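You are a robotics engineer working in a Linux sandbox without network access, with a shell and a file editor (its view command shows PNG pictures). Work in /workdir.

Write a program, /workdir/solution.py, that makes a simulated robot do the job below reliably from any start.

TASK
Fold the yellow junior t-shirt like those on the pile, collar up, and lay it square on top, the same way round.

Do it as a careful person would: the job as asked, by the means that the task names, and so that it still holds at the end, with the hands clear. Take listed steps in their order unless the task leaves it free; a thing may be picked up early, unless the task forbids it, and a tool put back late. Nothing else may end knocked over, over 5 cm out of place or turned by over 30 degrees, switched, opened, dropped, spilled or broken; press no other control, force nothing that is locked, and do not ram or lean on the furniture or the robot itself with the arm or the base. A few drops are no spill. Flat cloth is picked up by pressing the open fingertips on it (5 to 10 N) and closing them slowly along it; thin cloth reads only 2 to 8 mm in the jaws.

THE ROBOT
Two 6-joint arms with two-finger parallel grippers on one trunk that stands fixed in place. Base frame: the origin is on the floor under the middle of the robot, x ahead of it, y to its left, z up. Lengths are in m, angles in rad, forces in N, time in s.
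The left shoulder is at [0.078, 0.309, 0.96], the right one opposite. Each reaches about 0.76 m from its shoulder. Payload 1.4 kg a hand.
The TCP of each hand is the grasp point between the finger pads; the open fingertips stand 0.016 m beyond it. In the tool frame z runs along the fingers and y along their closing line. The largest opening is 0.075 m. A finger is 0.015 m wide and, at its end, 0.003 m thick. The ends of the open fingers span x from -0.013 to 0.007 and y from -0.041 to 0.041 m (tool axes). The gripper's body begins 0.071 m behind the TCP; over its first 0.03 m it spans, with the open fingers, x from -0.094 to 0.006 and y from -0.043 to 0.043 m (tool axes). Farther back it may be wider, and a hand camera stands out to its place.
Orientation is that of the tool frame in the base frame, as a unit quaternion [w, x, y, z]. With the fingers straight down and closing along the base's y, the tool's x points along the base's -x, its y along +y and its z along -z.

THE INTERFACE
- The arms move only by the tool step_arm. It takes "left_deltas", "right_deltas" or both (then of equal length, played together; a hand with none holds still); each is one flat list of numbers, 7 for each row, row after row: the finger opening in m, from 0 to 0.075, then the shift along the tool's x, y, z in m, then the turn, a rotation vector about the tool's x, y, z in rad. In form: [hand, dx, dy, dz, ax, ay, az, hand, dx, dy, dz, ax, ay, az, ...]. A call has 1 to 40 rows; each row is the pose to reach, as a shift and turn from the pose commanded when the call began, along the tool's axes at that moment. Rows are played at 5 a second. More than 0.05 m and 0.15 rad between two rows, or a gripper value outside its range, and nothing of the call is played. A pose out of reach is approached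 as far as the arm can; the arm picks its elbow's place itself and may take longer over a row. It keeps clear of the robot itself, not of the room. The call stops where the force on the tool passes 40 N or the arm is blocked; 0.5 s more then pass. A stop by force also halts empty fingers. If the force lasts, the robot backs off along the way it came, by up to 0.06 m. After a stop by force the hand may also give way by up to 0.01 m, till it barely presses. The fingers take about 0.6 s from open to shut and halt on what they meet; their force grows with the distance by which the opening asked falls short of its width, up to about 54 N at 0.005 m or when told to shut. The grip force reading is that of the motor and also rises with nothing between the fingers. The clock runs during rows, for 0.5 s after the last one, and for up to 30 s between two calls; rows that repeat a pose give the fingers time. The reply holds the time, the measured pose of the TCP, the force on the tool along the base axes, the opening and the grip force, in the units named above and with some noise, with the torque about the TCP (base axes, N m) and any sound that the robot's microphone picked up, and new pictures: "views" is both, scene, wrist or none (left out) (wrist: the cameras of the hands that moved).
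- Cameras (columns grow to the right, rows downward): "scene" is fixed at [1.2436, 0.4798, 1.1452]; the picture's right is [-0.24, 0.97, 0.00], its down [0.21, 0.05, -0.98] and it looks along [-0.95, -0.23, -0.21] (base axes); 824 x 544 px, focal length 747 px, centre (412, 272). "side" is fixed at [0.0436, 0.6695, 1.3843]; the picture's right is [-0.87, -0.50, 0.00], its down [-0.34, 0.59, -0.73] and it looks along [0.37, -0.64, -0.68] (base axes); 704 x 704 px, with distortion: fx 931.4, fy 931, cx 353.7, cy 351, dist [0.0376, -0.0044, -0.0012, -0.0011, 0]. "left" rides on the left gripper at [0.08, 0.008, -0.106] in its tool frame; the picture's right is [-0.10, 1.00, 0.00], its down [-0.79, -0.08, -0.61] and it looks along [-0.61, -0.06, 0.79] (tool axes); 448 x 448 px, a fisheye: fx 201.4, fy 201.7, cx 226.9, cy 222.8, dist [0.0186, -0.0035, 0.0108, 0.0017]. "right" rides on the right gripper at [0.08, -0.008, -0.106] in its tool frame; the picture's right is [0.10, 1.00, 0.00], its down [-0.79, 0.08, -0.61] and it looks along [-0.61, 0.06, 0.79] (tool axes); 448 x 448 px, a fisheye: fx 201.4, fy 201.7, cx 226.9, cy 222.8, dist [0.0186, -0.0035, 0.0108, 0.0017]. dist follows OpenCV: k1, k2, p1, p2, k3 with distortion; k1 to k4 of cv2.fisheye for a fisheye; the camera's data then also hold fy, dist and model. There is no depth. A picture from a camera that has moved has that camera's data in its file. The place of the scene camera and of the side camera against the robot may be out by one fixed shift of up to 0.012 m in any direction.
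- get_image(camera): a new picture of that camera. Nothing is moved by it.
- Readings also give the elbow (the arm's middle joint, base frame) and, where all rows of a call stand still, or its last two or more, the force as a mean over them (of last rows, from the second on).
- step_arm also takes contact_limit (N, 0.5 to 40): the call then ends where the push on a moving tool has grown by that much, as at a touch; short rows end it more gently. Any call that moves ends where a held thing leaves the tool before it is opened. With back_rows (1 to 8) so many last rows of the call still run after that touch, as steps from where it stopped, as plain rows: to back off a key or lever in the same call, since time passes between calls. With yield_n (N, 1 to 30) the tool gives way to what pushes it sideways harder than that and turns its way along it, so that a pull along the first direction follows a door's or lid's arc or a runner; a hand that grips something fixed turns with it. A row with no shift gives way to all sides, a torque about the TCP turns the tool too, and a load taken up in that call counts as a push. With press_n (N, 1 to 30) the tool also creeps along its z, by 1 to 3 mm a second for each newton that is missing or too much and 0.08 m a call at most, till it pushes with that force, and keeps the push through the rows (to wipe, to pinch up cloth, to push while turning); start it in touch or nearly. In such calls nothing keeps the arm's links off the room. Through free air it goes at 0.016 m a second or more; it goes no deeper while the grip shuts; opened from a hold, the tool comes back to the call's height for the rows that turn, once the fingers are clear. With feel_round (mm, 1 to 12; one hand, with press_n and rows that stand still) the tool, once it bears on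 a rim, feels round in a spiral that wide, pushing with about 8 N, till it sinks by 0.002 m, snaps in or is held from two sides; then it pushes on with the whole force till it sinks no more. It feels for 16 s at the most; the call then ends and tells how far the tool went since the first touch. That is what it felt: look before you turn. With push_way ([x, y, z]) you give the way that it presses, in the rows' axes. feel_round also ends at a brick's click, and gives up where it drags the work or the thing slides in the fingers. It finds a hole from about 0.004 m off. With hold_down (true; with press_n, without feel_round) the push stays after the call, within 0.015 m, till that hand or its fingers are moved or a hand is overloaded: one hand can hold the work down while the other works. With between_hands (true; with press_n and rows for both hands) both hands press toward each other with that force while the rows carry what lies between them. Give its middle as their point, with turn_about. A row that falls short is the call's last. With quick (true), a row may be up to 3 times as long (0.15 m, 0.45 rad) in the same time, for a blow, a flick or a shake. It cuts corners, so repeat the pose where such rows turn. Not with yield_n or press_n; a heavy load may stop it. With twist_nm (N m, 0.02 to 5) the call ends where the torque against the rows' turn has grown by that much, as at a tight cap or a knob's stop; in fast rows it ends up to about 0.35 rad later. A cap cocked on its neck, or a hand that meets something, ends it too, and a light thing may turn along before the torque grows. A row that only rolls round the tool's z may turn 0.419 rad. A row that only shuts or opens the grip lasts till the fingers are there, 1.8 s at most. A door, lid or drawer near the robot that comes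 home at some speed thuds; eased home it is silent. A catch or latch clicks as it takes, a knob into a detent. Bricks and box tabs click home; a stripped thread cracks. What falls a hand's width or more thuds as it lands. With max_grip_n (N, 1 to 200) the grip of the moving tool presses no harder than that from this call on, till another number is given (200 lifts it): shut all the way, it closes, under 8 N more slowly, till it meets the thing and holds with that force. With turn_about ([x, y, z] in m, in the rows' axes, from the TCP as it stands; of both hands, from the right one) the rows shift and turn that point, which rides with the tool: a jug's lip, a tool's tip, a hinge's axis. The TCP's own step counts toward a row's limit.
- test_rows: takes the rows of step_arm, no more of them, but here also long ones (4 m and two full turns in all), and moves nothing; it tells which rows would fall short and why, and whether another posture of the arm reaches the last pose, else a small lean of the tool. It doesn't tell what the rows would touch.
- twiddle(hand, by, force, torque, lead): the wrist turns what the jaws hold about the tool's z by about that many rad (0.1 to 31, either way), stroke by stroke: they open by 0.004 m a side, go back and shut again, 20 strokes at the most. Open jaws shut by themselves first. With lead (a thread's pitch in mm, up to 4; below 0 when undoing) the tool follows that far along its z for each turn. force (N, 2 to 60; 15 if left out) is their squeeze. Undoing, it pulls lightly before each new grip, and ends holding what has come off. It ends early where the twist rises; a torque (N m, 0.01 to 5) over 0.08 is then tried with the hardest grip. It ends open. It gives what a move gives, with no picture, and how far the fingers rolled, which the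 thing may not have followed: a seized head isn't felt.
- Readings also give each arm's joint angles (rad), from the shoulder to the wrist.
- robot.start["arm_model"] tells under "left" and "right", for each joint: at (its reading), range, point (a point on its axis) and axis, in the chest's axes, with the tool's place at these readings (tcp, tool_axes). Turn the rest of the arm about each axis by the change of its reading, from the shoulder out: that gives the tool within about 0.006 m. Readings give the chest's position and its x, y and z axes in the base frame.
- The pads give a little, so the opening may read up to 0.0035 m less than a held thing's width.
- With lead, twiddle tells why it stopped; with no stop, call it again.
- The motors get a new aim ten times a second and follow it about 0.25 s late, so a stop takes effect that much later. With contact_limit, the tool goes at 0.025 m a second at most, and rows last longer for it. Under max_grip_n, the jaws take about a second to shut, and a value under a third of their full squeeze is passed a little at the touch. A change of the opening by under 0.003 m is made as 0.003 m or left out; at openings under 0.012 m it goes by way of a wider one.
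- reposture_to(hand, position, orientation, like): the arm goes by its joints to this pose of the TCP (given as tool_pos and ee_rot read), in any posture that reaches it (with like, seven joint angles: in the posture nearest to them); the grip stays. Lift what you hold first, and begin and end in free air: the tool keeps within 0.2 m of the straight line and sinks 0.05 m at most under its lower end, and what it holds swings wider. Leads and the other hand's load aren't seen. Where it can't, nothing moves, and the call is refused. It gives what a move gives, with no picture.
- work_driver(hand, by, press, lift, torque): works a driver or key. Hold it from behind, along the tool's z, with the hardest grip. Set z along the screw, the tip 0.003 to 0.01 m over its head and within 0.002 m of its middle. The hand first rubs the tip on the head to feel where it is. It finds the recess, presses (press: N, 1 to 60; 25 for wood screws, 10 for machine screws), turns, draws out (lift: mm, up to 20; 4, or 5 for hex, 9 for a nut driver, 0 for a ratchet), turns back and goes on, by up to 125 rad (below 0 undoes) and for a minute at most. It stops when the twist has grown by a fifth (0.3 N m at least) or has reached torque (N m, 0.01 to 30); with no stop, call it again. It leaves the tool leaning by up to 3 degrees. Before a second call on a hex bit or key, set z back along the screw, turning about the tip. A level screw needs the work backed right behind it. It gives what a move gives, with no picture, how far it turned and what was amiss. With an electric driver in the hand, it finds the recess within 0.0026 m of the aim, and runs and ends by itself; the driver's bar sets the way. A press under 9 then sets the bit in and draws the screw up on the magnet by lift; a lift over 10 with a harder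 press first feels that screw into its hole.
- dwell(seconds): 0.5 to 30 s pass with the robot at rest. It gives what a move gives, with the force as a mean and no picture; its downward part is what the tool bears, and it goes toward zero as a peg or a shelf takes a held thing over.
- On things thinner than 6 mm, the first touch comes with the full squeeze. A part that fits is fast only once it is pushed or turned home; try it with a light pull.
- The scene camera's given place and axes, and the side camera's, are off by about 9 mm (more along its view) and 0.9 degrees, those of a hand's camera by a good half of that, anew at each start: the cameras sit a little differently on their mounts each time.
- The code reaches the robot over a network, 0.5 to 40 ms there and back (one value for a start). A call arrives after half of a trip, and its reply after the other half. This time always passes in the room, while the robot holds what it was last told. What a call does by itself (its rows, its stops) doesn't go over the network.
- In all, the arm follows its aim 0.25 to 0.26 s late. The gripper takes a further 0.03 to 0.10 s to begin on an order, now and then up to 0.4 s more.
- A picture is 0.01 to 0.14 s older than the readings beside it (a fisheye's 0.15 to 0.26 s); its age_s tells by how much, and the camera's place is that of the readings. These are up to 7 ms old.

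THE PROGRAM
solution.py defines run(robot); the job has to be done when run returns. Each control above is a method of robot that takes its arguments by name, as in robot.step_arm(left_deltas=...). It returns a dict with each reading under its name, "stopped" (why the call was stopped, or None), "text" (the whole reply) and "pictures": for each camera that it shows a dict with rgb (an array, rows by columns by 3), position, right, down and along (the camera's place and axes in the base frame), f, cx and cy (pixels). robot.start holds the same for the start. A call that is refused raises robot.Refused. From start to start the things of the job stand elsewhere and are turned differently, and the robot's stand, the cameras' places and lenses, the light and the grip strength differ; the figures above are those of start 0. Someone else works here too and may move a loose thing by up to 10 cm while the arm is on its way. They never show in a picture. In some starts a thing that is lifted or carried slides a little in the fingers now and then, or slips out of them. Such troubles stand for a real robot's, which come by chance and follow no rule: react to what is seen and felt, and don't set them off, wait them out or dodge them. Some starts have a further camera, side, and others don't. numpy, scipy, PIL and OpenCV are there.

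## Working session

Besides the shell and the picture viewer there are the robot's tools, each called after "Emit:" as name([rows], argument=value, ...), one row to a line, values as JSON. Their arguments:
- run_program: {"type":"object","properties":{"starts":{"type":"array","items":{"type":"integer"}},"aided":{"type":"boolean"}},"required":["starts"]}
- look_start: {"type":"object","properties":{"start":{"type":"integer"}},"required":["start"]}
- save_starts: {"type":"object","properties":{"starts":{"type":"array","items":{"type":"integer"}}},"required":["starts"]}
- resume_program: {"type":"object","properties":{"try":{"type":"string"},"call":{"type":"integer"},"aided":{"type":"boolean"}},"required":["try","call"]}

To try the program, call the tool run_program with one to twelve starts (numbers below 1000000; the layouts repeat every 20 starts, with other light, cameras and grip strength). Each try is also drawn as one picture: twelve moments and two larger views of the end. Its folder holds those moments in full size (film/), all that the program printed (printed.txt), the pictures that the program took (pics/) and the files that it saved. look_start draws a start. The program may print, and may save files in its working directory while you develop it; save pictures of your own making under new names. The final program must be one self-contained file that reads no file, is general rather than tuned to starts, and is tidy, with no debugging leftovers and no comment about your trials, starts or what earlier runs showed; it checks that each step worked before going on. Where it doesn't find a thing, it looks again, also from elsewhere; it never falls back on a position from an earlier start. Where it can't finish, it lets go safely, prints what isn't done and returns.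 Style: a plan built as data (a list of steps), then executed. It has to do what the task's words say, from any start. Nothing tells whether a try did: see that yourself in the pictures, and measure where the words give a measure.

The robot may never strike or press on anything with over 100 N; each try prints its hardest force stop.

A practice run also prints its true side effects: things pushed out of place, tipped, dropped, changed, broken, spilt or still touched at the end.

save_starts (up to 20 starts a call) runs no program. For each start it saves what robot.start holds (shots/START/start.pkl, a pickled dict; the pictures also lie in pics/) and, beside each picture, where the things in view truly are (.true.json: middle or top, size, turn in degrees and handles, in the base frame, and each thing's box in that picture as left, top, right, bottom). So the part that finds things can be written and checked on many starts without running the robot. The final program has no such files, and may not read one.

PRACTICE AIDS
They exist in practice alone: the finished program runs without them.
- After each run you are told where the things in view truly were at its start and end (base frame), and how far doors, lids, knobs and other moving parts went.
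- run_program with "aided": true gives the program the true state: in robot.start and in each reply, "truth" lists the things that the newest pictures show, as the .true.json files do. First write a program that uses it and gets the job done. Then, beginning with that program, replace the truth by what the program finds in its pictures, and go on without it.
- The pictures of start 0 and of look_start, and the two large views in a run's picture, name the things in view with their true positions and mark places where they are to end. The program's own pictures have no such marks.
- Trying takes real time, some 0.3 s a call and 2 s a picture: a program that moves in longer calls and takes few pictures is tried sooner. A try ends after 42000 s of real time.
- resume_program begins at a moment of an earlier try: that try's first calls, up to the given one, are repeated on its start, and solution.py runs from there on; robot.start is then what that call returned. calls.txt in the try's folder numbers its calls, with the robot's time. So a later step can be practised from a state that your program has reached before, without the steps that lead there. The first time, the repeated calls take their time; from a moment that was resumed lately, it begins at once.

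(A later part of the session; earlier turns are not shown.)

```bash
cd /workdir; cat src/e_push.py src/f_site.py src/g_job.py; cat dev/devrun.py solution.py
```

```text
# ---------------------------------------------------------------- sliding the pile

# A fingertip pushes on a face (0: toward the collar, then on round to the left), so far to the left
# of its middle, over that distance; slant is the pile's sideways share of the way.
Stroke = namedtuple("Stroke", "face side distance slant")
GYRATION = 0.0136  # square of the radius at which the table's friction acts on the pile


def pushed(place, stroke, share=1.0):
    """Where a stroke, or a share of it, leaves the pile."""
    distance = share * stroke.distance
    swing = -distance * (stroke.side + HALF[stroke.face % 2] * stroke.slant) / GYRATION
    way = place.heading + stroke.face * np.pi / 2 + swing / 2
    chord = (distance * np.sinc(swing / 2 / np.pi))[..., None]
    return Place(place.middle + chord * (unit(way) + stroke.slant[..., None] * unit(way + np.pi / 2)),
                 place.heading + swing)


def contact(place, stroke):
    """Where the fingertip is when it touches the pile, and which way it pushes."""
    way = place.heading + stroke.face * np.pi / 2
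    depth = HALF[stroke.face % 2] + 0.01
    return place.middle - depth[..., None] * unit(way) + stroke.side[..., None] * unit(way + np.pi / 2), way


def misplacement(place, goal):
    return length(place.middle - goal.middle), abs(wrap(place.heading - goal.heading))


def select(record, index):
    return type(record)(*(field[index] for field in record))


class Pusher:
    """Plans strokes that slide the pile to a goal, on the table and round the loose shirt."""

    # How far from the arm's base a fingertip can push, by the angle between the push and the arm.
    REACH = rad([0, 60, 90, 120, 140, 160, 180]), [0.73, 0.73, 0.68, 0.65, 0.56, 0.49, 0.47]

    def __init__(self, arms, table, shirt):
        self.arms, self.table, self.shirt = arms, table, shirt

    def room(self, place):
        room = self.table.depth(place.middle) - 0.085
        if self.shirt is not None:
            room = np.minimum(room, -self.shirt.depth(pile_points(place)).max(-1) - 0.005)
        return room

    def cost(self, place, stroke):
        """The cost of each stroke for each hand."""
        least = np.minimum(self.room(place), 0.02)
        margins = np.ones((len(HANDS),) + least.shape)
        for share in (0, 0.33, 0.67, 1):
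            now = pushed(place, stroke, share)
            tip, way = contact(now, stroke)
            margins = np.minimum(margins, self.room(now) - least + 0.02)
            margins = np.minimum(margins, tip[:, 0] - 0.21 - 0.08 * np.maximum(0, np.cos(way)))
            if self.shirt is not None:
                margins = np.minimum(margins, -self.shirt.depth(tip - 0.04 * unit(way)) - 0.02)
            offsets = tip - [[at(self.arms[hand].base, 0)] for hand in HANDS]
            reach = np.interp(abs(wrap(way - bearing(offsets))), *self.REACH)
            margins = np.minimum(margins, reach - length(offsets))
        return np.where(margins < 0, np.inf, 0.12 + stroke.distance + 6 * np.maximum(0, 0.02 - margins))

    @staticmethod
    def any_strokes(count):
        before, face, side, distance, slant = combinations(
            np.arange(count), np.arange(4), [-1, -0.5, 0, 0.5, 1], [0.03, 0.06, 0.1, 0.15, 0.2], [-0.25, 0, 0.25])
        return before, Stroke(face, side * (HALF[1 - face % 2] - 0.022), distance, slant)

    @staticmethod
    def last_strokes(places, goal):
        """For each place and face, the stroke that comes nearest to the goal."""
        before, face = combinations(np.arange(len(places.heading)), np.arange(4))
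        middle, heading = select(places, before)
        swing = wrap(goal.heading - heading)
        way = heading + face * np.pi / 2 + swing / 2
        ahead, aside = (((goal.middle - middle) * unit(angle)).sum(-1) / np.sinc(swing / 2 / np.pi)
                        for angle in (way, way + np.pi / 2))
        distance = np.clip(ahead, 0.012, 0.24)
        slant, limit = np.clip(aside / distance, -0.25, 0.25), HALF[1 - face % 2] - 0.022
        side = np.clip(-GYRATION * swing / distance - HALF[face % 2] * slant, -limit, limit)
        return before, Stroke(face, side, distance, slant)

    def routes(self, start, goal):
        """First strokes of the best routes of up to three, each with its hand and the route's end."""
        places, spent, firsts = Place(start.middle[None], np.array([start.heading])), np.zeros(1), None
        found = []
        for depth in range(3):
            for last in (True, False)[:1 + (depth < 2)]:
                before, strokes = self.last_strokes(places, goal) if last else self.any_strokes(len(spent))
                costs = self.cost(select(places, before), strokes)
                keep = np.nonzero(np.isfinite(costs.min(0)))[0]
                ends, totals = pushed(select(places, before[keep]), select(strokes, keep)), spent[before[keep]] + costs.min(0)[keep]
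                origins = ([(HANDS[costs[:, i].argmin()], select(strokes, i)) for i in keep] if firsts is None
                           else [firsts[i] for i in before[keep]])
                away, askew = misplacement(ends, goal)
                scores = totals + 15 * np.maximum(0, away - 0.008) + 2 * np.maximum(0, askew - 0.05)
                found += [(scores[i], *origins[i], select(ends, i)) for i in np.argsort(scores)[:12]]
            places, spent, firsts = ends, totals, origins
        return [route[1:] for route in sorted(found, key=lambda route: route[0])]

    def poses(self, hand, place, stroke, top):
        """The hand's way down, along a stroke and up again, with only its fingertips near the pile."""
        tips, ways = contact(pushed(place, stroke, np.linspace(0, 1, 6)), stroke)
        index = [0, 0, 0, 1, 2, 3, 4, 5, 5, 5]
        ahead = np.array([-0.035, -0.035, 0, 0.01, 0.01, 0.01, 0.01, 0.01, -0.025, -0.035])
        heights = np.r_[TRAVEL - 0.01, [TABLE + 0.027] * 8, TRAVEL - 0.01]
        tips, ways = tips[index] + ahead[:, None] * unit(ways[index]) + heights[:, None] * UP, ways[index]
        arm, balls = self.arms[hand], Arm.BALLS[9:-1]
        yaw, tilt, lean = combinations(rad(np.arange(-105, 106, 15)), rad([12, 22, 33, 45]), rad([-15, 0, 15, 30, 42, 55]))
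        layers = []
        for tip, way in zip(tips, ways):
            heading = bearing(tip - arm.base)
            frames = spin(-tilt[:, None] * unit(way + np.pi / 2)) @ downward(heading + yaw, lean, heading)
            q, frames, freedom = arm.postures(tip, frames)
            centres = balls[:, 1:4] @ frames.transpose(0, 2, 1)
            clearance = np.minimum(np.maximum(heights[1] + centres[..., 2] - top, 0.008 - centres @ unit(way)),
                                   centres[..., 2] + 0.01) - balls[:, 4]
            cost = 40 * np.maximum(0, 0.1 - freedom) + 150 * np.maximum(0, 0.006 - clearance.min(1)) + 0.1 * (1 + frames[:, 2, 2])
            totals = cost[None] + (layers[-1][2][:, None] + ((q - layers[-1][0][:, None]) ** 2).sum(-1) if layers else 0)
            layers.append((q, totals.argmin(0), totals.min(0), cost))
        choice, way, worst = layers[-1][2].argmin(), [], 0
        for q, came_from, _, cost in layers[::-1]:
            way, worst = [{hand: arm.pose(q[choice])}] + way, max(worst, cost[choice])
            choice = came_from[choice]
        return way if worst < 1.5 else None
# ---------------------------------------------------------------- where the shirt is laid

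# A way of laying down what hangs from both hands, which stand abreast. The path gives distance ahead,
# height and forward tilt of the fingers, from a place on that level; the last two give the area covered.
Laying = namedtuple("Laying", "width lean level path extent half_width")

BY_SLEEVES = Laying(0.42, 0, TABLE, [(0.04, 0.42, 0), (0, 0.34, 0), (0.24, 0.12, 0), (0.30, 0.035, 0)], (0, 0.3), 0.18)
BY_HEM = Laying(0.31, 0, TABLE, [(-0.02, 0.49, 0), (0.03, 0.36, 0), (0.29, 0.14, 0), (0.35, 0.04, 0)], (0, 0.35), 0.2)
IN_HALF = Laying(0.27, 0, TABLE, [(0.155, 0.43, 0), (0.145, 0.39, 0), (0.055, 0.35, 0), (-0.095, 0.27, 0),
                                  (-0.16, 0.2, 0), (-0.145, 0.15, 0), (0.025, 0.06, 0), (0.075, 0.017, 0)],
                 (-0.11, 0.28), 0.2)
ON_PILE = Laying(0.175, 18, PILE_TOP, [(-0.05, 0.33, 45), (-0.03, 0.27, 50), (0.07, 0.2, 50), (0.125, 0.155, 50),
                                       (0.085, 0.135, 50), (-0.02, 0.07, 55), (-0.06, 0.035, 55)], (0, 0), 0)


def waypoints(laying, place):
    return [abreast(at(place.middle + ahead * unit(place.heading), laying.level + height), place.heading,
                    laying.width, rad(laying.lean), rad(tilt)) for ahead, height, tilt in laying.path]


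def crosswise(place):
    """The same place, facing the shirt's right side."""
    return Place(place.middle, place.heading - np.pi / 2)


def side_grip(place):
    """The hands on the left fold line of the shirt folded in half."""
    return abreast(at(place.middle + 0.098 * unit(place.heading + np.pi / 2), TABLE), place.heading - np.pi / 2,
                   0.165, rad(22))


def strain(motion, path, grip=None):
    """How hard it is for the arms to go along a path and to pinch with given poses."""
    costs = np.array([motion.choose(poses)[1] for poses in path])
    total = 0.04 * costs.sum() + np.maximum(0, costs - 3.2).sum() + costs[-1]
    return total + (2 * motion.choose(grip, level=8)[1] if grip else 0)


def places(xs, ys, headings):
    x, y, heading = combinations(xs, ys, rad(headings))
    return Place(np.column_stack([x, y, 0 * x]), heading)


def overlap(laying, sites, pile):
    """How far the area covered at each site reaches into the pile's room."""
    local = (pile_points(pile) - sites.middle[:, None]) @ turn(2, sites.heading)
    inside = np.minimum(np.minimum(local[..., 0] - laying.extent[0], laying.extent[1] - local[..., 0]),
                        laying.half_width - abs(local[..., 1]))
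    return np.maximum(0, inside.max(1) + 0.02)


def folding_sites(motion, table, pile):
    """Places for the shirt folded in half and for the pile beside it, where both arms work best."""
    halves = places(np.arange(0.44, 0.59, 0.035), np.arange(-0.1, 0.19, 0.04), [35, 45, 55])
    overhang = np.maximum(0, -table.depth(rectangle(halves, -0.1, 0.28, 0.14)).min(1))
    half_costs = 30 * overhang
    for i in np.nonzero(overhang < 0.04)[0]:
        site = select(halves, i)
        half_costs[i] += strain(motion, [waypoints(IN_HALF, site)[k] for k in (0, 4, -1)], side_grip(site))
    half_costs[overhang >= 0.04] = np.inf
    piles = places(np.arange(0.40, 0.59, 0.035), np.arange(-0.32, 0.33, 0.04), [50, 65, 80])
    away, askew = misplacement(piles, pile)
    pile_costs = np.where(table.depth(piles.middle) > 0.1, away + 0.2 * askew + (piles.middle[:, 1] > 0), np.inf)
    pairs = np.array([half_costs + 40 * overlap(IN_HALF, halves, select(piles, i)) for i in range(len(away))])
    pile_costs += pairs.min(1)
    best = np.inf, None
    for i in np.argsort(pile_costs):
        if pile_costs[i] < best[0]:
            path = waypoints(ON_PILE, crosswise(select(piles, i)))
            best = min(best, (pile_costs[i] + strain(motion, [path[k] for k in (0, 3, -1)]), i))
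    return select(halves, pairs[best[1]].argmin()), select(piles, best[1]), best[0]
# ---------------------------------------------------------------- the job

# Where the right hand looks round at first (the left mirrors it): fingertip, yaw, tilt, way of the tilt.
SURVEY = [((0.42, -0.14, 0.97), 0, 0, 0), ((0.50, -0.26, 0.98), 95, 15, 0), ((0.56, -0.24, 1.08), 15, 50, 15),
          ((0.60, -0.20, 0.95), -60, 35, 10), ((0.33, -0.20, 0.93), 50, 20, 100), ((0.42, -0.36, 0.97), -105, 0, 0),
          ((0.42, -0.42, 0.99), -15, 20, -105)]


def other(hand):
    return HANDS[hand == "left"]


class Job:
    def __init__(self, robot):
        self.motion = Motion(robot)
        self.arms = self.motion.arms
        self.lenses = {hand: Lens(robot.start["pictures"][hand], self.arms[hand].pose(self.motion.reading(hand)))
                       for hand in HANDS}
        self.calibration = Calibration(self.arms)
        self.table = self.shirt = None  # outlines
        self.pile = self.home = None  # where the pile is, and where it belongs
        self.half_site = self.pile_site = None  # where the shirt is folded in half, and the pile waits for it
        self.top_print = None  # once the shirt is on the pile: the pile's place as seen from the shirt's

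    # ---- looking

    def photograph(self, joints, hands=None, on_shirts=False):
        """Go to these joints and take a picture with each of the hands."""
        self.motion.jaws.update(dict.fromkeys(joints, Lens.JAWS))
        self.motion.glide(joints, hold=2, views="wrist")
        readings = {hand: self.motion.reading(hand) for hand in HANDS}
        views = [View(hand, self.lenses[hand], self.motion.reply["pictures"][hand]["rgb"], readings, self.arms)
                 for hand in hands or joints]
        self.calibration.place(views)
        for view in views:
            self.calibration.add(view, on_shirts)
        return views

    def look(self, points, spots):
        """Look at points from above a spot for each hand; a hand with none keeps out of the way."""
        options = {hand: self.lenses[hand].vantages(arm, points, spots[hand]) if hand in spots
                   else (arm.parked[None], np.zeros(1)) for hand, arm in self.arms.items()}
        return self.photograph(self.motion.pick(options)[0], spots)

    def nearer_hand(self, point):
        return min(HANDS, key=lambda hand: length(point - self.arms[hand].base))

    def tie(self, sights, z):
        for part in (1, 2):
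            self.calibration.tie([sight.view for sight in sights], [sight[part] for sight in sights], z)
        self.calibration.fit()

    def survey(self):
        """Look all round: find the arms' errors, the pile, the table and the loose shirt."""
        views = []
        for tip, yaw, tilt, toward in SURVEY:
            poses = {hand: Pose(np.array(tip) * [1, side, 1], downward(rad(side * yaw), rad(tilt), rad(side * toward)))
                     for hand, side in zip(HANDS, (-1, 1))}
            views += self.photograph(self.motion.choose(poses)[0], on_shirts=True)
        self.calibration.fit()
        sights = agreeing(prints(views, PRINT_LEVEL), PRINT_LEVEL)
        if not sights:
            raise Setback("the pile is not in sight")
        self.tie(sights, PRINT_LEVEL)
        self.pile = self.home = place_of(sights, PRINT_LEVEL)
        self.table = find_table(views, self.pile.middle)
        self.shirt = Outline(self.loose_cloth(views, Plot(self.pile.middle, 0.7, 0.005)))
        self.half_site, self.pile_site, _ = folding_sites(self.motion, self.table, self.pile)

    def loose_cloth(self, views, plot):
        """The points of the largest patch of cloth on the table that is not the pile."""
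        cloth = plot.cloth(views, TABLE + 0.004) & (self.table.depth(plot.points) > -0.06)
        cloth &= Outline(pile_points(self.pile)).depth(plot.points) < -0.012
        labels, count = ndimage.label(ndimage.binary_opening(cloth, disc(round(0.004 / plot.cell))))
        points = plot.points[labels == 1 + np.bincount(labels.ravel(), minlength=2)[1:].argmax()]
        if len(points) * plot.cell ** 2 < 0.01:
            raise Setback("the loose shirt is not in sight")
        return points

    # ---- the pile

    def find_pile(self, both=False):
        """Look where the pile has got to, from further sides if need be."""
        z = PRINT_LEVEL if self.top_print is None else PILE_TOP + 0.02
        middle, hand = self.pile.middle, self.nearer_hand(self.pile.middle)
        points = rectangle(self.pile, -0.09, 0.04, 0.07) + z * UP
        for aside in ([0, 0, 0], [0.1, -0.08, 0], [-0.1, -0.08, 0], [0, 0.12, 0]):
            views = self.look(points, {hand: middle + aside})
            if both:
                views += self.look(points, {other(hand): middle + aside})
            sights = agreeing([sight for sight in prints(views, z)
                               if length(sight.view.ground(sight.flag, z) - at(middle, z)) < 0.16], z)
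            if sights:
                if len(sights) > 1 and self.top_print is None:
                    self.tie(sights, z)
                seen = place_of(sights, z)
                offset, swing = self.top_print or (np.zeros(3), 0)
                self.pile = Place(seen.middle + turn(2, seen.heading) @ offset, seen.heading + swing)
                return
        raise Setback("the pile is not in sight")

    def slide_pile(self, goal, within, strokes=9):
        """Push the pile with a fingertip, stroke by stroke, till it is near enough to the goal."""
        pusher = Pusher(self.arms, self.table, self.shirt)
        top = PILE_TOP + (0.003 if self.top_print is None else 0.05)
        for _ in range(strokes):
            error = np.max(np.divide(misplacement(self.pile, goal), within))
            if error < 1:
                return True
            for hand, stroke, end in pusher.routes(self.pile, goal):
                way = np.max(np.divide(misplacement(end, goal), within)) < error - 0.2 and pusher.poses(hand, self.pile, stroke, top)
                if way:
                    break
            else:
                return False
            self.motion.jaws[hand] = Lens.JAWS
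            self.motion.glide({hand: self.arms[hand].solve(*way[0][hand])[0], other(hand): self.arms[other(hand)].parked})
            self.motion.carry(way[1:2], 0.12)
            self.motion.carry(way[2:-2], 0.06)
            self.motion.carry(way[-2:], 0.12)
            self.pile = pushed(self.pile, stroke)
            self.find_pile()
        return np.max(np.divide(misplacement(self.pile, goal), within)) < 1
"""dev only: checkpoints and logging around the job"""
import sys,os,glob,pickle,copyreg,time,traceback; sys.path.insert(0,'/workdir/dev')
import main
from main import *
from spy import Spy,log
np.set_printoptions(precision=3,suppress=True,linewidth=200)
def P(p): return '(%.3f %.3f %.0f)'%(*p.middle[:2],np.degrees(wrap(p.heading)))
def truth(job):
    T=job.motion.robot.truth or []
    sh=[t for t in T if t['name'].startswith('yellow')]; pl=sorted([t for t in T if t['name'].startswith('folded')],key=lambda t:-t['centre'][2])
    return (sh[0] if sh else None),(Place(at(pl[0]['centre'],0),rad(pl[0]['yaw']+90)) if pl else None)
class Pk(pickle.Pickler):
    def __init__(s,f,keep): super().__init__(f); s.keep=keep
    def reducer_override(s,o):
        if isinstance(o,Spy): return (type(None),())
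        if isinstance(o,View) and not any(o is k for k in s.keep): return (copyreg._reconstructor,(View,object,None),{k:v for k,v in o.__dict__.items() if k not in('rgb','clear','yellow','red','green')})
        return NotImplemented
def key(r): return '%.1f_%.3f_%.3f'%(r['clock'],r['left_tool_pos'][0],r['right_tool_pos'][1])
def save(job,tag,extra=None,keep=8):
    r=job.motion.reply; job.motion.reply={k:v for k,v in r.items() if k!='pictures'}
    with open(f'ck_{tag}_{key(r)}.pkl','wb') as f: Pk(f,job.calibration.views[-keep:]).dump((job,extra,job.motion.robot.n,job.motion.robot.truth))
    job.motion.reply=r; log(f'== CK {tag} call {job.motion.robot.n} t={r["clock"]}')
def start(robot):
    spy=Spy(robot)
    if robot.start['clock']==0: return Job(spy),None
    s=os.getcwd().split('_start')[1]; c=[]
    for f in glob.glob(f'/workdir/runs/*_start{s}/ck_*.pkl'):
        t,x,y=map(float,f[:-4].split('_')[-3:]); c.append((abs(t-robot.start['clock'])*.002+abs(x-robot.start['left_tool_pos'][0])+abs(y-robot.start['right_tool_pos'][1]),-os.path.getmtime(f),f))
    d,_,f=min(c); job,extra,spy.n,_=pickle.load(open(f,'rb')); log('resumed',f,d)
    job.motion.robot=spy; job.motion.reply=robot.start
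    return job,extra
def load(run,tag):
    f=sorted(glob.glob(f'/workdir/runs/{run}/ck_{tag}_*.pkl'),key=os.path.getmtime)[-1]; job,extra,n,T=pickle.load(open(f,'rb'))
    class R: truth=T
    job.motion.robot=R; return job,extra
import sys; sys.path.insert(0,'/workdir/dev')
from devrun import *
def run(robot):
    job,_=start(robot)
    job.survey(); sh,pl=truth(job); log('pile',P(job.pile),'true',pl and P(pl),'A',P(job.half_site),'B',P(job.pile_site))
    c=at(job.loose_cloth(job.calibration.views,Plot(job.pile.middle,.7,.005)).mean(0),0); log('heap',c,sh and sh['centre'])
    pts=at(c,TABLE)+.115*unit(np.arange(8)*np.pi/4)
    for a in (45,135):
        d=.14*unit(rad(a)); job.look(pts,{'left':c+d,'right':c-d})
    save(job,'heap')
    fp=job.find_pile
    def find(**k):
        e=job.pile; fp(**k); log('  expected',P(e),'seen',P(job.pile),'true',P(truth(job)[1]))
    job.find_pile=find
    log('to B',job.slide_pile(job.pile_site,(.02,.12),4))
    log('home',job.slide_pile(job.home,(.015,.12),5))
```

```bash
cd /workdir; for s in 16 13 18 2 7 1 10 19; do echo == $s; grep -v '^#\|^ *[0-9]* *step' runs/058_start$s/log.txt | cut -c1-200 | grep -i 'pile\|expected\|to B\|home\|Setback\|heap'; done; ls runs/058_start16; cat dev/spy.py
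```

```text
== 16
pile (0.481 -0.338 -4) true (0.485 -0.338 -4) A (0.440 0.020 45) B (0.435 -0.320 80)
heap [ 0.408 -0.025  0.   ] [0.409, -0.032, 0.77]
== CK heap call 9 t=38.5
  expected (0.501 -0.396 14) seen (0.503 -0.376 23) true (0.508 -0.377 24)
  expected (0.458 -0.333 41) seen (0.455 -0.340 49) true (0.462 -0.342 50)
  expected (0.407 -0.379 57) seen (0.414 -0.383 63) true (0.422 -0.385 63)
  expected (0.433 -0.327 81) seen (0.425 -0.332 88) true (0.433 -0.334 88)
to B False
  expected (0.523 -0.354 39) seen (0.448 -0.350 63) true (0.454 -0.354 64)
  expected (0.515 -0.421 24) seen (0.460 -0.396 37) true (0.465 -0.396 38)
  expected (0.481 -0.419 22) seen (0.459 -0.419 29) true (0.466 -0.418 30)
  expected (0.483 -0.399 21) seen (0.496 -0.392 20) true (0.501 -0.392 20)
  expected (0.481 -0.338 -4) seen (0.503 -0.363 -20) true (0.508 -0.362 -19)
home False
== 13
pile (0.502 -0.147 -12) true (0.504 -0.154 -14) A (0.475 0.020 35) B (0.435 -0.320 80)
heap [0.535 0.143 0.   ] [0.534, 0.145, 0.77]
== CK heap call 9 t=39.5
  expected (0.498 -0.247 36) seen (0.502 -0.206 51) true (0.501 -0.209 51)
  expected (0.435 -0.320 80) seen (0.477 -0.301 88) true (0.480 -0.308 88)
  expected (0.463 -0.241 90) seen (0.465 -0.232 90) true (0.468 -0.238 90)
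  expected (0.435 -0.320 80) seen (0.439 -0.308 64) true (0.440 -0.315 65)
to B False
  expected (0.494 -0.335 35) seen (0.464 -0.341 39) true (0.464 -0.344 41)
  expected (0.484 -0.318 31) seen (0.492 -0.332 21) true (0.494 -0.340 19)
  expected (0.502 -0.147 -12) seen (0.515 -0.159 -21) true (0.511 -0.158 -22)
  expected (0.498 -0.185 -18) seen (0.505 -0.185 -22) true (0.501 -0.183 -22)
  expected (0.507 -0.149 -12) seen (0.505 -0.163 -4) true (0.500 -0.163 -5)
home False
== 18
pile (0.637 -0.127 71) true (0.639 -0.129 71) A (0.440 0.180 35) B (0.575 -0.160 80)
heap [0.371 0.1   0.   ] [0.371, 0.094, 0.77]
== CK heap call 9 t=37.2
  expected (0.630 -0.025 89) seen (0.616 -0.042 102) true (0.620 -0.045 103)
  expected (0.619 -0.011 97) seen (0.620 -0.014 83) true (0.624 -0.018 84)
  expected (0.575 -0.160 80) seen (0.592 -0.153 75) true (0.598 -0.158 77)
to B True
  expected (0.609 -0.127 70) seen (0.613 -0.127 65) true (0.618 -0.133 66)
  expected (0.636 -0.131 71) seen (0.622 -0.131 71) true (0.626 -0.135 72)
  expected (0.635 -0.132 71) seen (0.630 -0.135 73) true (0.637 -0.138 74)
home True
== 2
pile (0.431 -0.320 -24) true (0.436 -0.319 -24) A (0.440 0.020 45) B (0.435 -0.320 80)
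heap [0.391 0.034 0.   ] [0.389, 0.029, 0.77]
== CK heap call 9 t=39.6
  expected (0.455 -0.222 25) seen (0.438 -0.259 45) true (0.445 -0.264 46)
  expected (0.463 -0.241 54) seen (0.463 -0.219 64) true (0.471 -0.225 64)
  expected (0.431 -0.314 79) seen (0.458 -0.304 93) true (0.466 -0.307 93)
  expected (0.450 -0.274 90) seen (0.458 -0.267 89) true (0.465 -0.272 89)
to B False
  expected (0.443 -0.366 46) seen (0.431 -0.333 37) true (0.439 -0.335 37)
  expected (0.446 -0.434 8) seen (0.431 -0.410 -14) true (0.435 -0.409 -14)
  expected (0.439 -0.322 -24) seen (0.454 -0.329 -35) true (0.460 -0.328 -35)
  expected (0.431 -0.349 -32) seen (0.435 -0.359 -26) true (0.442 -0.357 -25)
  expected (0.442 -0.324 -24) seen (0.454 -0.328 -15) true (0.460 -0.329 -15)
home False
== 7
pile (0.558 -0.331 -14) true (0.557 -0.330 -13) A (0.475 0.020 35) B (0.435 -0.320 80)
heap [0.561 0.032 0.   ] [0.558, 0.028, 0.77]
== CK heap call 9 t=40.7
  expected (0.532 -0.387 -8) seen (0.548 -0.385 -7) true (0.546 -0.383 -5)
  expected (0.527 -0.289 32) seen (0.524 -0.304 49) true (0.524 -0.307 50)
  expected (0.467 -0.439 113) seen (0.530 -0.358 99) true (0.532 -0.360 99)
  expected (0.531 -0.389 112) seen (0.537 -0.378 113) true (0.539 -0.379 114)
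to B False
  expected (0.524 -0.232 49) seen (0.551 -0.302 27) true (0.551 -0.305 27)
  expected (0.541 -0.274 15) seen (0.548 -0.284 15) true (0.546 -0.286 16)
  expected (0.563 -0.343 -14) seen (0.538 -0.322 -32) true (0.537 -0.319 -31)
  expected (0.562 -0.341 -20) seen (0.557 -0.321 -9) true (0.555 -0.322 -8)
home True
== 1
pile (0.470 -0.467 7) true (0.470 -0.466 7) A (0.440 0.020 45) B (0.435 -0.320 80)
heap [ 0.389 -0.189  0.   ] [0.387, -0.19, 0.77]
== CK heap call 9 t=39.6
  expected (0.470 -0.498 22) seen (0.470 -0.488 28) true (0.470 -0.487 28)
  expected (0.415 -0.515 53) seen (0.450 -0.512 53) true (0.450 -0.513 53)
  expected (0.417 -0.563 62) seen (0.434 -0.563 70) true (0.436 -0.564 71)
  expected (0.428 -0.461 89) seen (0.430 -0.452 94) true (0.432 -0.455 94)
to B False
  expected (0.395 -0.549 75) seen (0.372 -0.511 71) true (0.373 -0.512 71)
  expected (0.430 -0.532 41) seen (0.381 -0.525 53) true (0.383 -0.526 54)
  expected (0.405 -0.543 53) seen (0.409 -0.539 56) true (0.410 -0.540 57)
  expected (0.475 -0.464 13) seen (0.470 -0.485 -1) true (0.468 -0.486 -1)
  expected (0.470 -0.467 6) seen (0.467 -0.462 9) true (0.465 -0.461 9)
home True
== 10
pile (0.435 -0.309 -3) true (0.430 -0.311 -2) A (0.440 0.020 45) B (0.435 -0.320 80)
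heap [ 0.377 -0.039  0.   ] [0.37, -0.038, 0.77]
== CK heap call 9 t=38.1
  expected (0.433 -0.370 27) seen (0.443 -0.344 27) true (0.440 -0.347 28)
  expected (0.388 -0.371 52) seen (0.415 -0.369 52) true (0.412 -0.372 53)
  expected (0.454 -0.322 78) seen (0.439 -0.326 85) true (0.437 -0.330 85)
to B True
  expected (0.496 -0.343 61) seen (0.439 -0.323 84) true (0.437 -0.329 85)
  expected (0.495 -0.341 61) seen (0.438 -0.323 85) true (0.437 -0.329 85)
  expected (0.495 -0.340 61) seen (0.438 -0.323 85) true (0.437 -0.329 85)
  expected (0.495 -0.340 61) seen (0.439 -0.323 85) true (0.437 -0.329 85)
  expected (0.496 -0.340 61) seen (0.438 -0.323 85) true (0.437 -0.329 86)
home False
== 19
pile (0.447 -0.468 -28) true (0.451 -0.468 -28) A (0.440 0.020 45) B (0.435 -0.320 80)
heap [ 0.522 -0.092  0.   ] [0.517, -0.099, 0.77]
== CK heap call 9 t=39.6
  expected (0.430 -0.494 -13) seen (0.438 -0.486 -9) true (0.441 -0.487 -8)
  expected (0.405 -0.346 64) seen (0.411 -0.443 52) true (0.416 -0.447 53)
  expected (0.439 -0.320 76) seen (0.429 -0.322 85) true (0.433 -0.327 84)
to B True
  expected (0.427 -0.291 72) seen (0.434 -0.295 70) true (0.440 -0.300 68)
  expected (0.376 -0.274 41) seen (0.403 -0.253 39) true (0.407 -0.258 40)
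  expected (0.380 -0.232 30) seen (0.360 -0.215 43) true (0.365 -0.220 44)
  expected (0.440 -0.394 4) seen (0.432 -0.358 -11) true (0.433 -0.360 -10)
  expected (0.428 -0.461 -21) seen (0.412 -0.454 -31) true (0.415 -0.454 -30)
home False
calls.txt
ck_heap_38.5_0.409_-0.032.pkl
film
film.png
log.txt
pics
printed.txt
solution.py
"""dev only: robot proxy that logs calls and keeps pictures"""
import time,pickle,zlib,numpy as np
def log(*a):
    with open('log.txt','a') as f: print(*a,file=f)
class Spy:
    def __init__(s,robot): s.r=robot; s.start=robot.start; s.Refused=robot.Refused; s.m=None; s.n=0; s.truth=robot.start.get('truth')
    def __getattr__(s,name):
        f=getattr(s.r,name)
        def call(**kw):
            t=time.time(); o=f(**kw); s.n+=1
            if o.get('truth'): s.truth=o['truth']
            if 'clock' in o and name!='test_rows':
                rows=max([len(v)//7 for k,v in kw.items() if k.endswith('_deltas')]+[0])
                log(f"  [{s.n}] {name} t={o['clock']} real={time.time()-t:.0f} rows={rows} stop={o.get('stopped')}",
                  *[f"{h[0]}:{np.round(o[h+'_tool_pos'],3).tolist()} F{np.round(o.get(h+'_mean force',o[h+'_force'])).astype(int).tolist()} g{o[h+'_opening']}" for h in('left','right') if h+'_deltas' in kw or kw.get('hand')==h])
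                for l in o['text'].split('\n'):
                    if any(k in l for k in('out of reach','short','sound','thud')): log('     !',l[:300])
            return o
        return call
```

```bash
cd /workdir; ls runs/054_start16 runs/030*
```

```text
runs/030_start16:
calls.txt
film
film.png
log.txt
pics
printed.txt
solution.py
state.pkl

runs/054_start16:
calls.txt
film
film.png
log.txt
pics
printed.txt
solution.py
state.pkl
```

```bash
cd /workdir; sed -n 10,60p runs/058_start16/log.txt | cut -c1-220; cat runs/058_start16/printed.txt | tail; cat runs/054_start16/solution.py; cat dev/last.py; ls runs/058_start16/film
```

```text
  [8] step_arm t=33.6 real=6 rows=16 stop=None l:[0.498, 0.03, 0.959] F[-5, 3, -2] g0.0146 r:[0.411, -0.136, 0.949] F[3, 1, 1] g0.0152
  [9] step_arm t=38.5 real=4 rows=21 stop=None l:[0.409, 0.123, 0.946] F[3, -1, 1] g0.0146 r:[0.524, -0.032, 1.002] F[-5, -4, -2] g0.0152
== CK heap call 9 t=38.5
  [10] step_arm t=47.3 real=6 rows=24 stop=None l:[0.406, -0.171, 0.893] F[-4, 4, 0] g0.0146 r:[0.369, -0.423, 0.973] F[5, -1, 1] g0.0152
  [11] step_arm t=49.0 real=1 rows=6 stop=None l:[0.405, -0.175, 0.772] F[-2, 3, 1] g0.0146
  [12] step_arm t=51.8 real=5 rows=11 stop=None l:[0.394, -0.308, 0.77] F[-4, 7, 3] g0.0146
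  [13] step_arm t=53.7 real=2 rows=7 stop=None l:[0.382, -0.267, 0.874] F[3, -6, -2] g0.0146
  [14] step_arm t=59.3 real=5 rows=25 stop=None l:[0.356, 0.419, 0.976] F[2, 1, 0] g0.0146 r:[0.527, -0.391, 0.951] F[-6, 1, -2] g0.0152
  expected (0.501 -0.396 14) seen (0.503 -0.376 23) true (0.508 -0.377 24)
  [15] step_arm t=67.3 real=5 rows=22 stop=None l:[0.356, 0.419, 0.976] F[1, 1, 0] g0.0146 r:[0.638, -0.472, 0.919] F[-3, 1, 0] g0.0152
  [16] step_arm t=69.0 real=2 rows=6 stop=None r:[0.637, -0.472, 0.793] F[-9, 5, 2] g0.0152
  [17] step_arm t=72.0 real=6 rows=12 stop=None r:[0.598, -0.352, 0.792] F[1, -1, 0] g0.0152
  [18] step_arm t=74.0 real=2 rows=7 stop=None r:[0.618, -0.384, 0.901] F[2, -1, -1] g0.0152
  [19] step_arm t=78.0 real=4 rows=17 stop=None l:[0.356, 0.419, 0.976] F[1, 0, 1] g0.0146 r:[0.487, -0.296, 0.93] F[7, 0, 1] g0.0152
  expected (0.458 -0.333 41) seen (0.455 -0.340 49) true (0.462 -0.342 50)
  [20] step_arm t=85.1 real=5 rows=10 stop=None l:[0.356, 0.419, 0.976] F[1, 0, 0] g0.0146 r:[0.559, -0.215, 0.912] F[4, 2, 1] g0.0152
  [21] step_arm t=87.0 real=2 rows=6 stop=None r:[0.565, -0.215, 0.79] F[-9, -4, 0] g0.0152
  [22] step_arm t=89.6 real=5 rows=10 stop=None r:[0.48, -0.274, 0.779] F[7, 2, -2] g0.0152
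  [23] step_arm t=91.5 real=2 rows=7 stop=None r:[0.495, -0.241, 0.896] F[3, 1, -1] g0.0152
  [24] step_arm t=96.1 real=4 rows=20 stop=None l:[0.356, 0.419, 0.976] F[1, 1, 0] g0.0146 r:[0.476, -0.38, 0.938] F[-3, 1, -1] g0.0152
  expected (0.407 -0.379 57) seen (0.414 -0.383 63) true (0.422 -0.385 63)
  [25] step_arm t=103.7 real=5 rows=14 stop=None l:[0.356, 0.419, 0.976] F[2, 1, -1] g0.0146 r:[0.403, -0.563, 0.904] F[0, 0, -2] g0.0152
  [26] step_arm t=105.5 real=1 rows=6 stop=None r:[0.413, -0.565, 0.791] F[-4, 4, 1] g0.0152
  [27] step_arm t=108.4 real=6 rows=12 stop=None r:[0.498, -0.464, 0.792] F[0, -1, 2] g0.0152
  [28] step_arm t=110.4 real=2 rows=7 stop=None r:[0.484, -0.502, 0.906] F[3, -2, -1] g0.0152
  [29] step_arm t=112.5 real=3 rows=8 stop=None l:[0.355, 0.419, 0.977] F[1, 0, 0] g0.0146 r:[0.466, -0.41, 0.938] F[5, -2, 1] g0.0152
  expected (0.433 -0.327 81) seen (0.425 -0.332 88) true (0.433 -0.334 88)
to B False
  [30] step_arm t=120.2 real=5 rows=17 stop=None l:[0.285, -0.217, 0.89] F[-1, 6, 0] g0.0146 r:[0.362, -0.422, 0.968] F[0, 0, -2] g0.0152
  [31] step_arm t=122.0 real=1 rows=6 stop=None l:[0.288, -0.221, 0.772] F[-3, 9, 0] g0.0146
  [32] step_arm t=126.7 real=45 rows=21 stop=None l:[0.528, -0.206, 0.766] F[-6, 6, 2] g0.0146
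  [33] step_arm t=128.7 real=34 rows=7 stop=None l:[0.5, -0.168, 0.871] F[-4, 5, -1] g0.0146
  [34] step_arm t=132.8 real=10 rows=18 stop=None l:[0.357, 0.423, 0.975] F[4, 2, 1] g0.0146 r:[0.575, -0.392, 0.96] F[-4, 1, -1] g0.0152
  expected (0.523 -0.354 39) seen (0.448 -0.350 63) true (0.454 -0.354 64)
  [35] step_arm t=142.8 real=6 rows=28 stop=None l:[0.357, 0.423, 0.975] F[4, 0, 0] g0.0146 r:[0.368, -0.196, 0.9] F[3, 2, -1] g0.0152
  [36] step_arm t=144.5 real=1 rows=6 stop=None r:[0.373, -0.197, 0.786] F[0, 0, 2] g0.0152
  [37] step_arm t=148.7 real=9 rows=18 stop=None r:[0.564, -0.292, 0.792] F[-1, 1, 0] g0.0152
  [38] step_arm t=150.6 real=2 rows=7 stop=None r:[0.541, -0.255, 0.899] F[0, 0, -2] g0.0152
  [39] step_arm t=157.2 real=6 rows=30 stop=None l:[0.356, 0.423, 0.975] F[2, 1, 0] g0.0146 r:[0.553, -0.462, 0.948] F[1, 0, -1] g0.0152
  expected (0.515 -0.421 24) seen (0.460 -0.396 37) true (0.465 -0.396 38)
  [40] step_arm t=169.0 real=8 rows=30 stop=None l:[0.356, 0.423, 0.975] F[3, 1, 0] g0.0146 r:[0.45, -0.228, 0.905] F[3, 0, 0] g0.0152
  [41] step_arm t=170.8 real=2 rows=6 stop=None r:[0.456, -0.226, 0.789] F[-3, -1, 0] g0.0152
  [42] step_arm t=173.1 real=4 rows=9 stop=None r:[0.538, -0.293, 0.79] F[-5, -1, 2] g0.0152
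  [43] step_arm t=175.1 real=1 rows=7 stop=None r:[0.517, -0.251, 0.896] F[1, 0, -1] g0.0152
  [44] step_arm t=178.0 real=3 rows=12 stop=None l:[0.356, 0.423, 0.975] F[2, 0, 0] g0.0146 r:[0.49, -0.36, 0.939] F[-7, 0, -2] g0.0152
  expected (0.481 -0.419 22) seen (0.459 -0.419 29) true (0.466 -0.418 30)
  [45] step_arm t=188.6 real=7 rows=23 stop=None l:[0.356, 0.423, 0.975] F[1, 1, 1] g0.0146 r:[0.305, -0.467, 0.907] F[2, -3, 0] g0.0152
  [46] step_arm t=190.4 real=1 rows=6 stop=None r:[0.309, -0.468, 0.786] F[-4, 4, 2] g0.0152
  [47] step_arm t=192.5 real=4 rows=8 stop=None r:[0.366, -0.41, 0.781] F[3, -4, -3] g0.0152
  [48] step_arm t=194.5 real=2 rows=7 stop=None r:[0.317, -0.426, 0.903] F[0, 0, -2] g0.0152
  [49] step_arm t=196.8 real=3 rows=9 stop=None l:[0.355, 0.423, 0.976] F[1, 0, 0] g0.0146 r:[0.493, -0.43, 0.956] F[-6, 3, -2] g0.0152
import sys,os; sys.path.insert(0,'/workdir/dev')
from fx import *
def pile(r):
    t=r.things()[1]; log('   PILE',t['centre'],t['yaw']+90); return V(*t['centre'][:2],0),rad(t['yaw']+90)
def stroke(r,face,o,dn,dt,dth,g=.075,n=1):
    c,th=pile(r); a=th+face*np.pi/2; h=(.121,.103)[face%2]
    P=lambda k,back=0,z=.75:((c+k*(dn*unit(a+k*dth/2)+dt*unit(a+k*dth/2+np.pi/2))-(h+back)*unit(a+k*dth)+o*unit(a+k*dth+np.pi/2)+[0,0,z]),ori(((a+2*np.pi)%(2*np.pi)-np.pi)+k*dth,rad(10),a+k*dth),g)
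    glide(r,{'right':P(0,.03,.88)}); track(r,{'right':[P(0,.03,.78),P(0,.02)]},speed=.1)
    track(r,{'right':[P(j/8,-.012) for j in range(1,9)]},speed=.06)
    track(r,{'right':[P(1,.02),P(1,.03,.88)]},views='both'); pile(r)
def run(robot):
    r=Rig(robot); n=int(os.path.basename(os.getcwd())[:3])
    stroke(r,3,-.06,.035,0,rad(15))
    stroke(r,1,-.06,.125,-.025,rad(62))
    th=rad(45); u=unit(th); v=unit(th+np.pi/2)
    N=V(.548,.108,0); M=N-.118*u
    w=span(M+.098*v,th-np.pi/2,.165,.83,rad(22),.07)
    clip=lambda w:[(w[0][0],ori(rad(-122),rad(22),rad(-135)),w[0][2]),w[1]]
    glide(r,dict(zip(HANDS,clip(w))))
    w=clip(span(M+.098*v,th-np.pi/2,.165,TABLE,rad(22),.07))
    pinch4(r,{h:x[:2] for h,x in zip(HANDS,w)},g=.07,force=8,first=.012,views='both')
#!/usr/bin/env python3
"""last.py RUN N cols size [regex]: the last N pictures"""
import sys,glob,re; sys.path.insert(0,'/workdir/dev')
from geo import *
a=sys.argv[1]
run=sorted(glob.glob('/workdir/runs/*'))[-1] if a=='-' else (glob.glob(f'/workdir/runs/{int(a):03d}_*')[0] if a.isdigit() else '/workdir/runs/'+a)
rx=sys.argv[5] if len(sys.argv)>5 else 'left|right|scene'
fs=[f for f in sorted(glob.glob(run+'/pics/*.png')) if re.search(rx,f.split('/')[-1])][-int(sys.argv[2]):]
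ims=[]
for f in fs:
    im=np.array(Image.open(f).convert('RGB'))
    if im.shape[0]==448: im=im[:296]
    elif im.shape[0]==im.shape[1]: im=np.pad(im,((0,0),(0,int(im.shape[0]*.51)),(0,0)))
    im=im.copy(); cv2.putText(im,f.split('/')[-1][:-4],(5,18),0,0.6,(255,0,255),2); ims.append(im)
sheet(ims,int(sys.argv[3]),'/workdir/v/s.png',int(sys.argv[4])); print(run,len(fs))
00_0s.png
01_12s.png
02_34s.png
03_54s.png
04_67s.png
05_85s.png
06_110s.png
07_127s.png
08_151s.png
09_178s.png
10_202s.png
11_215s.png
```

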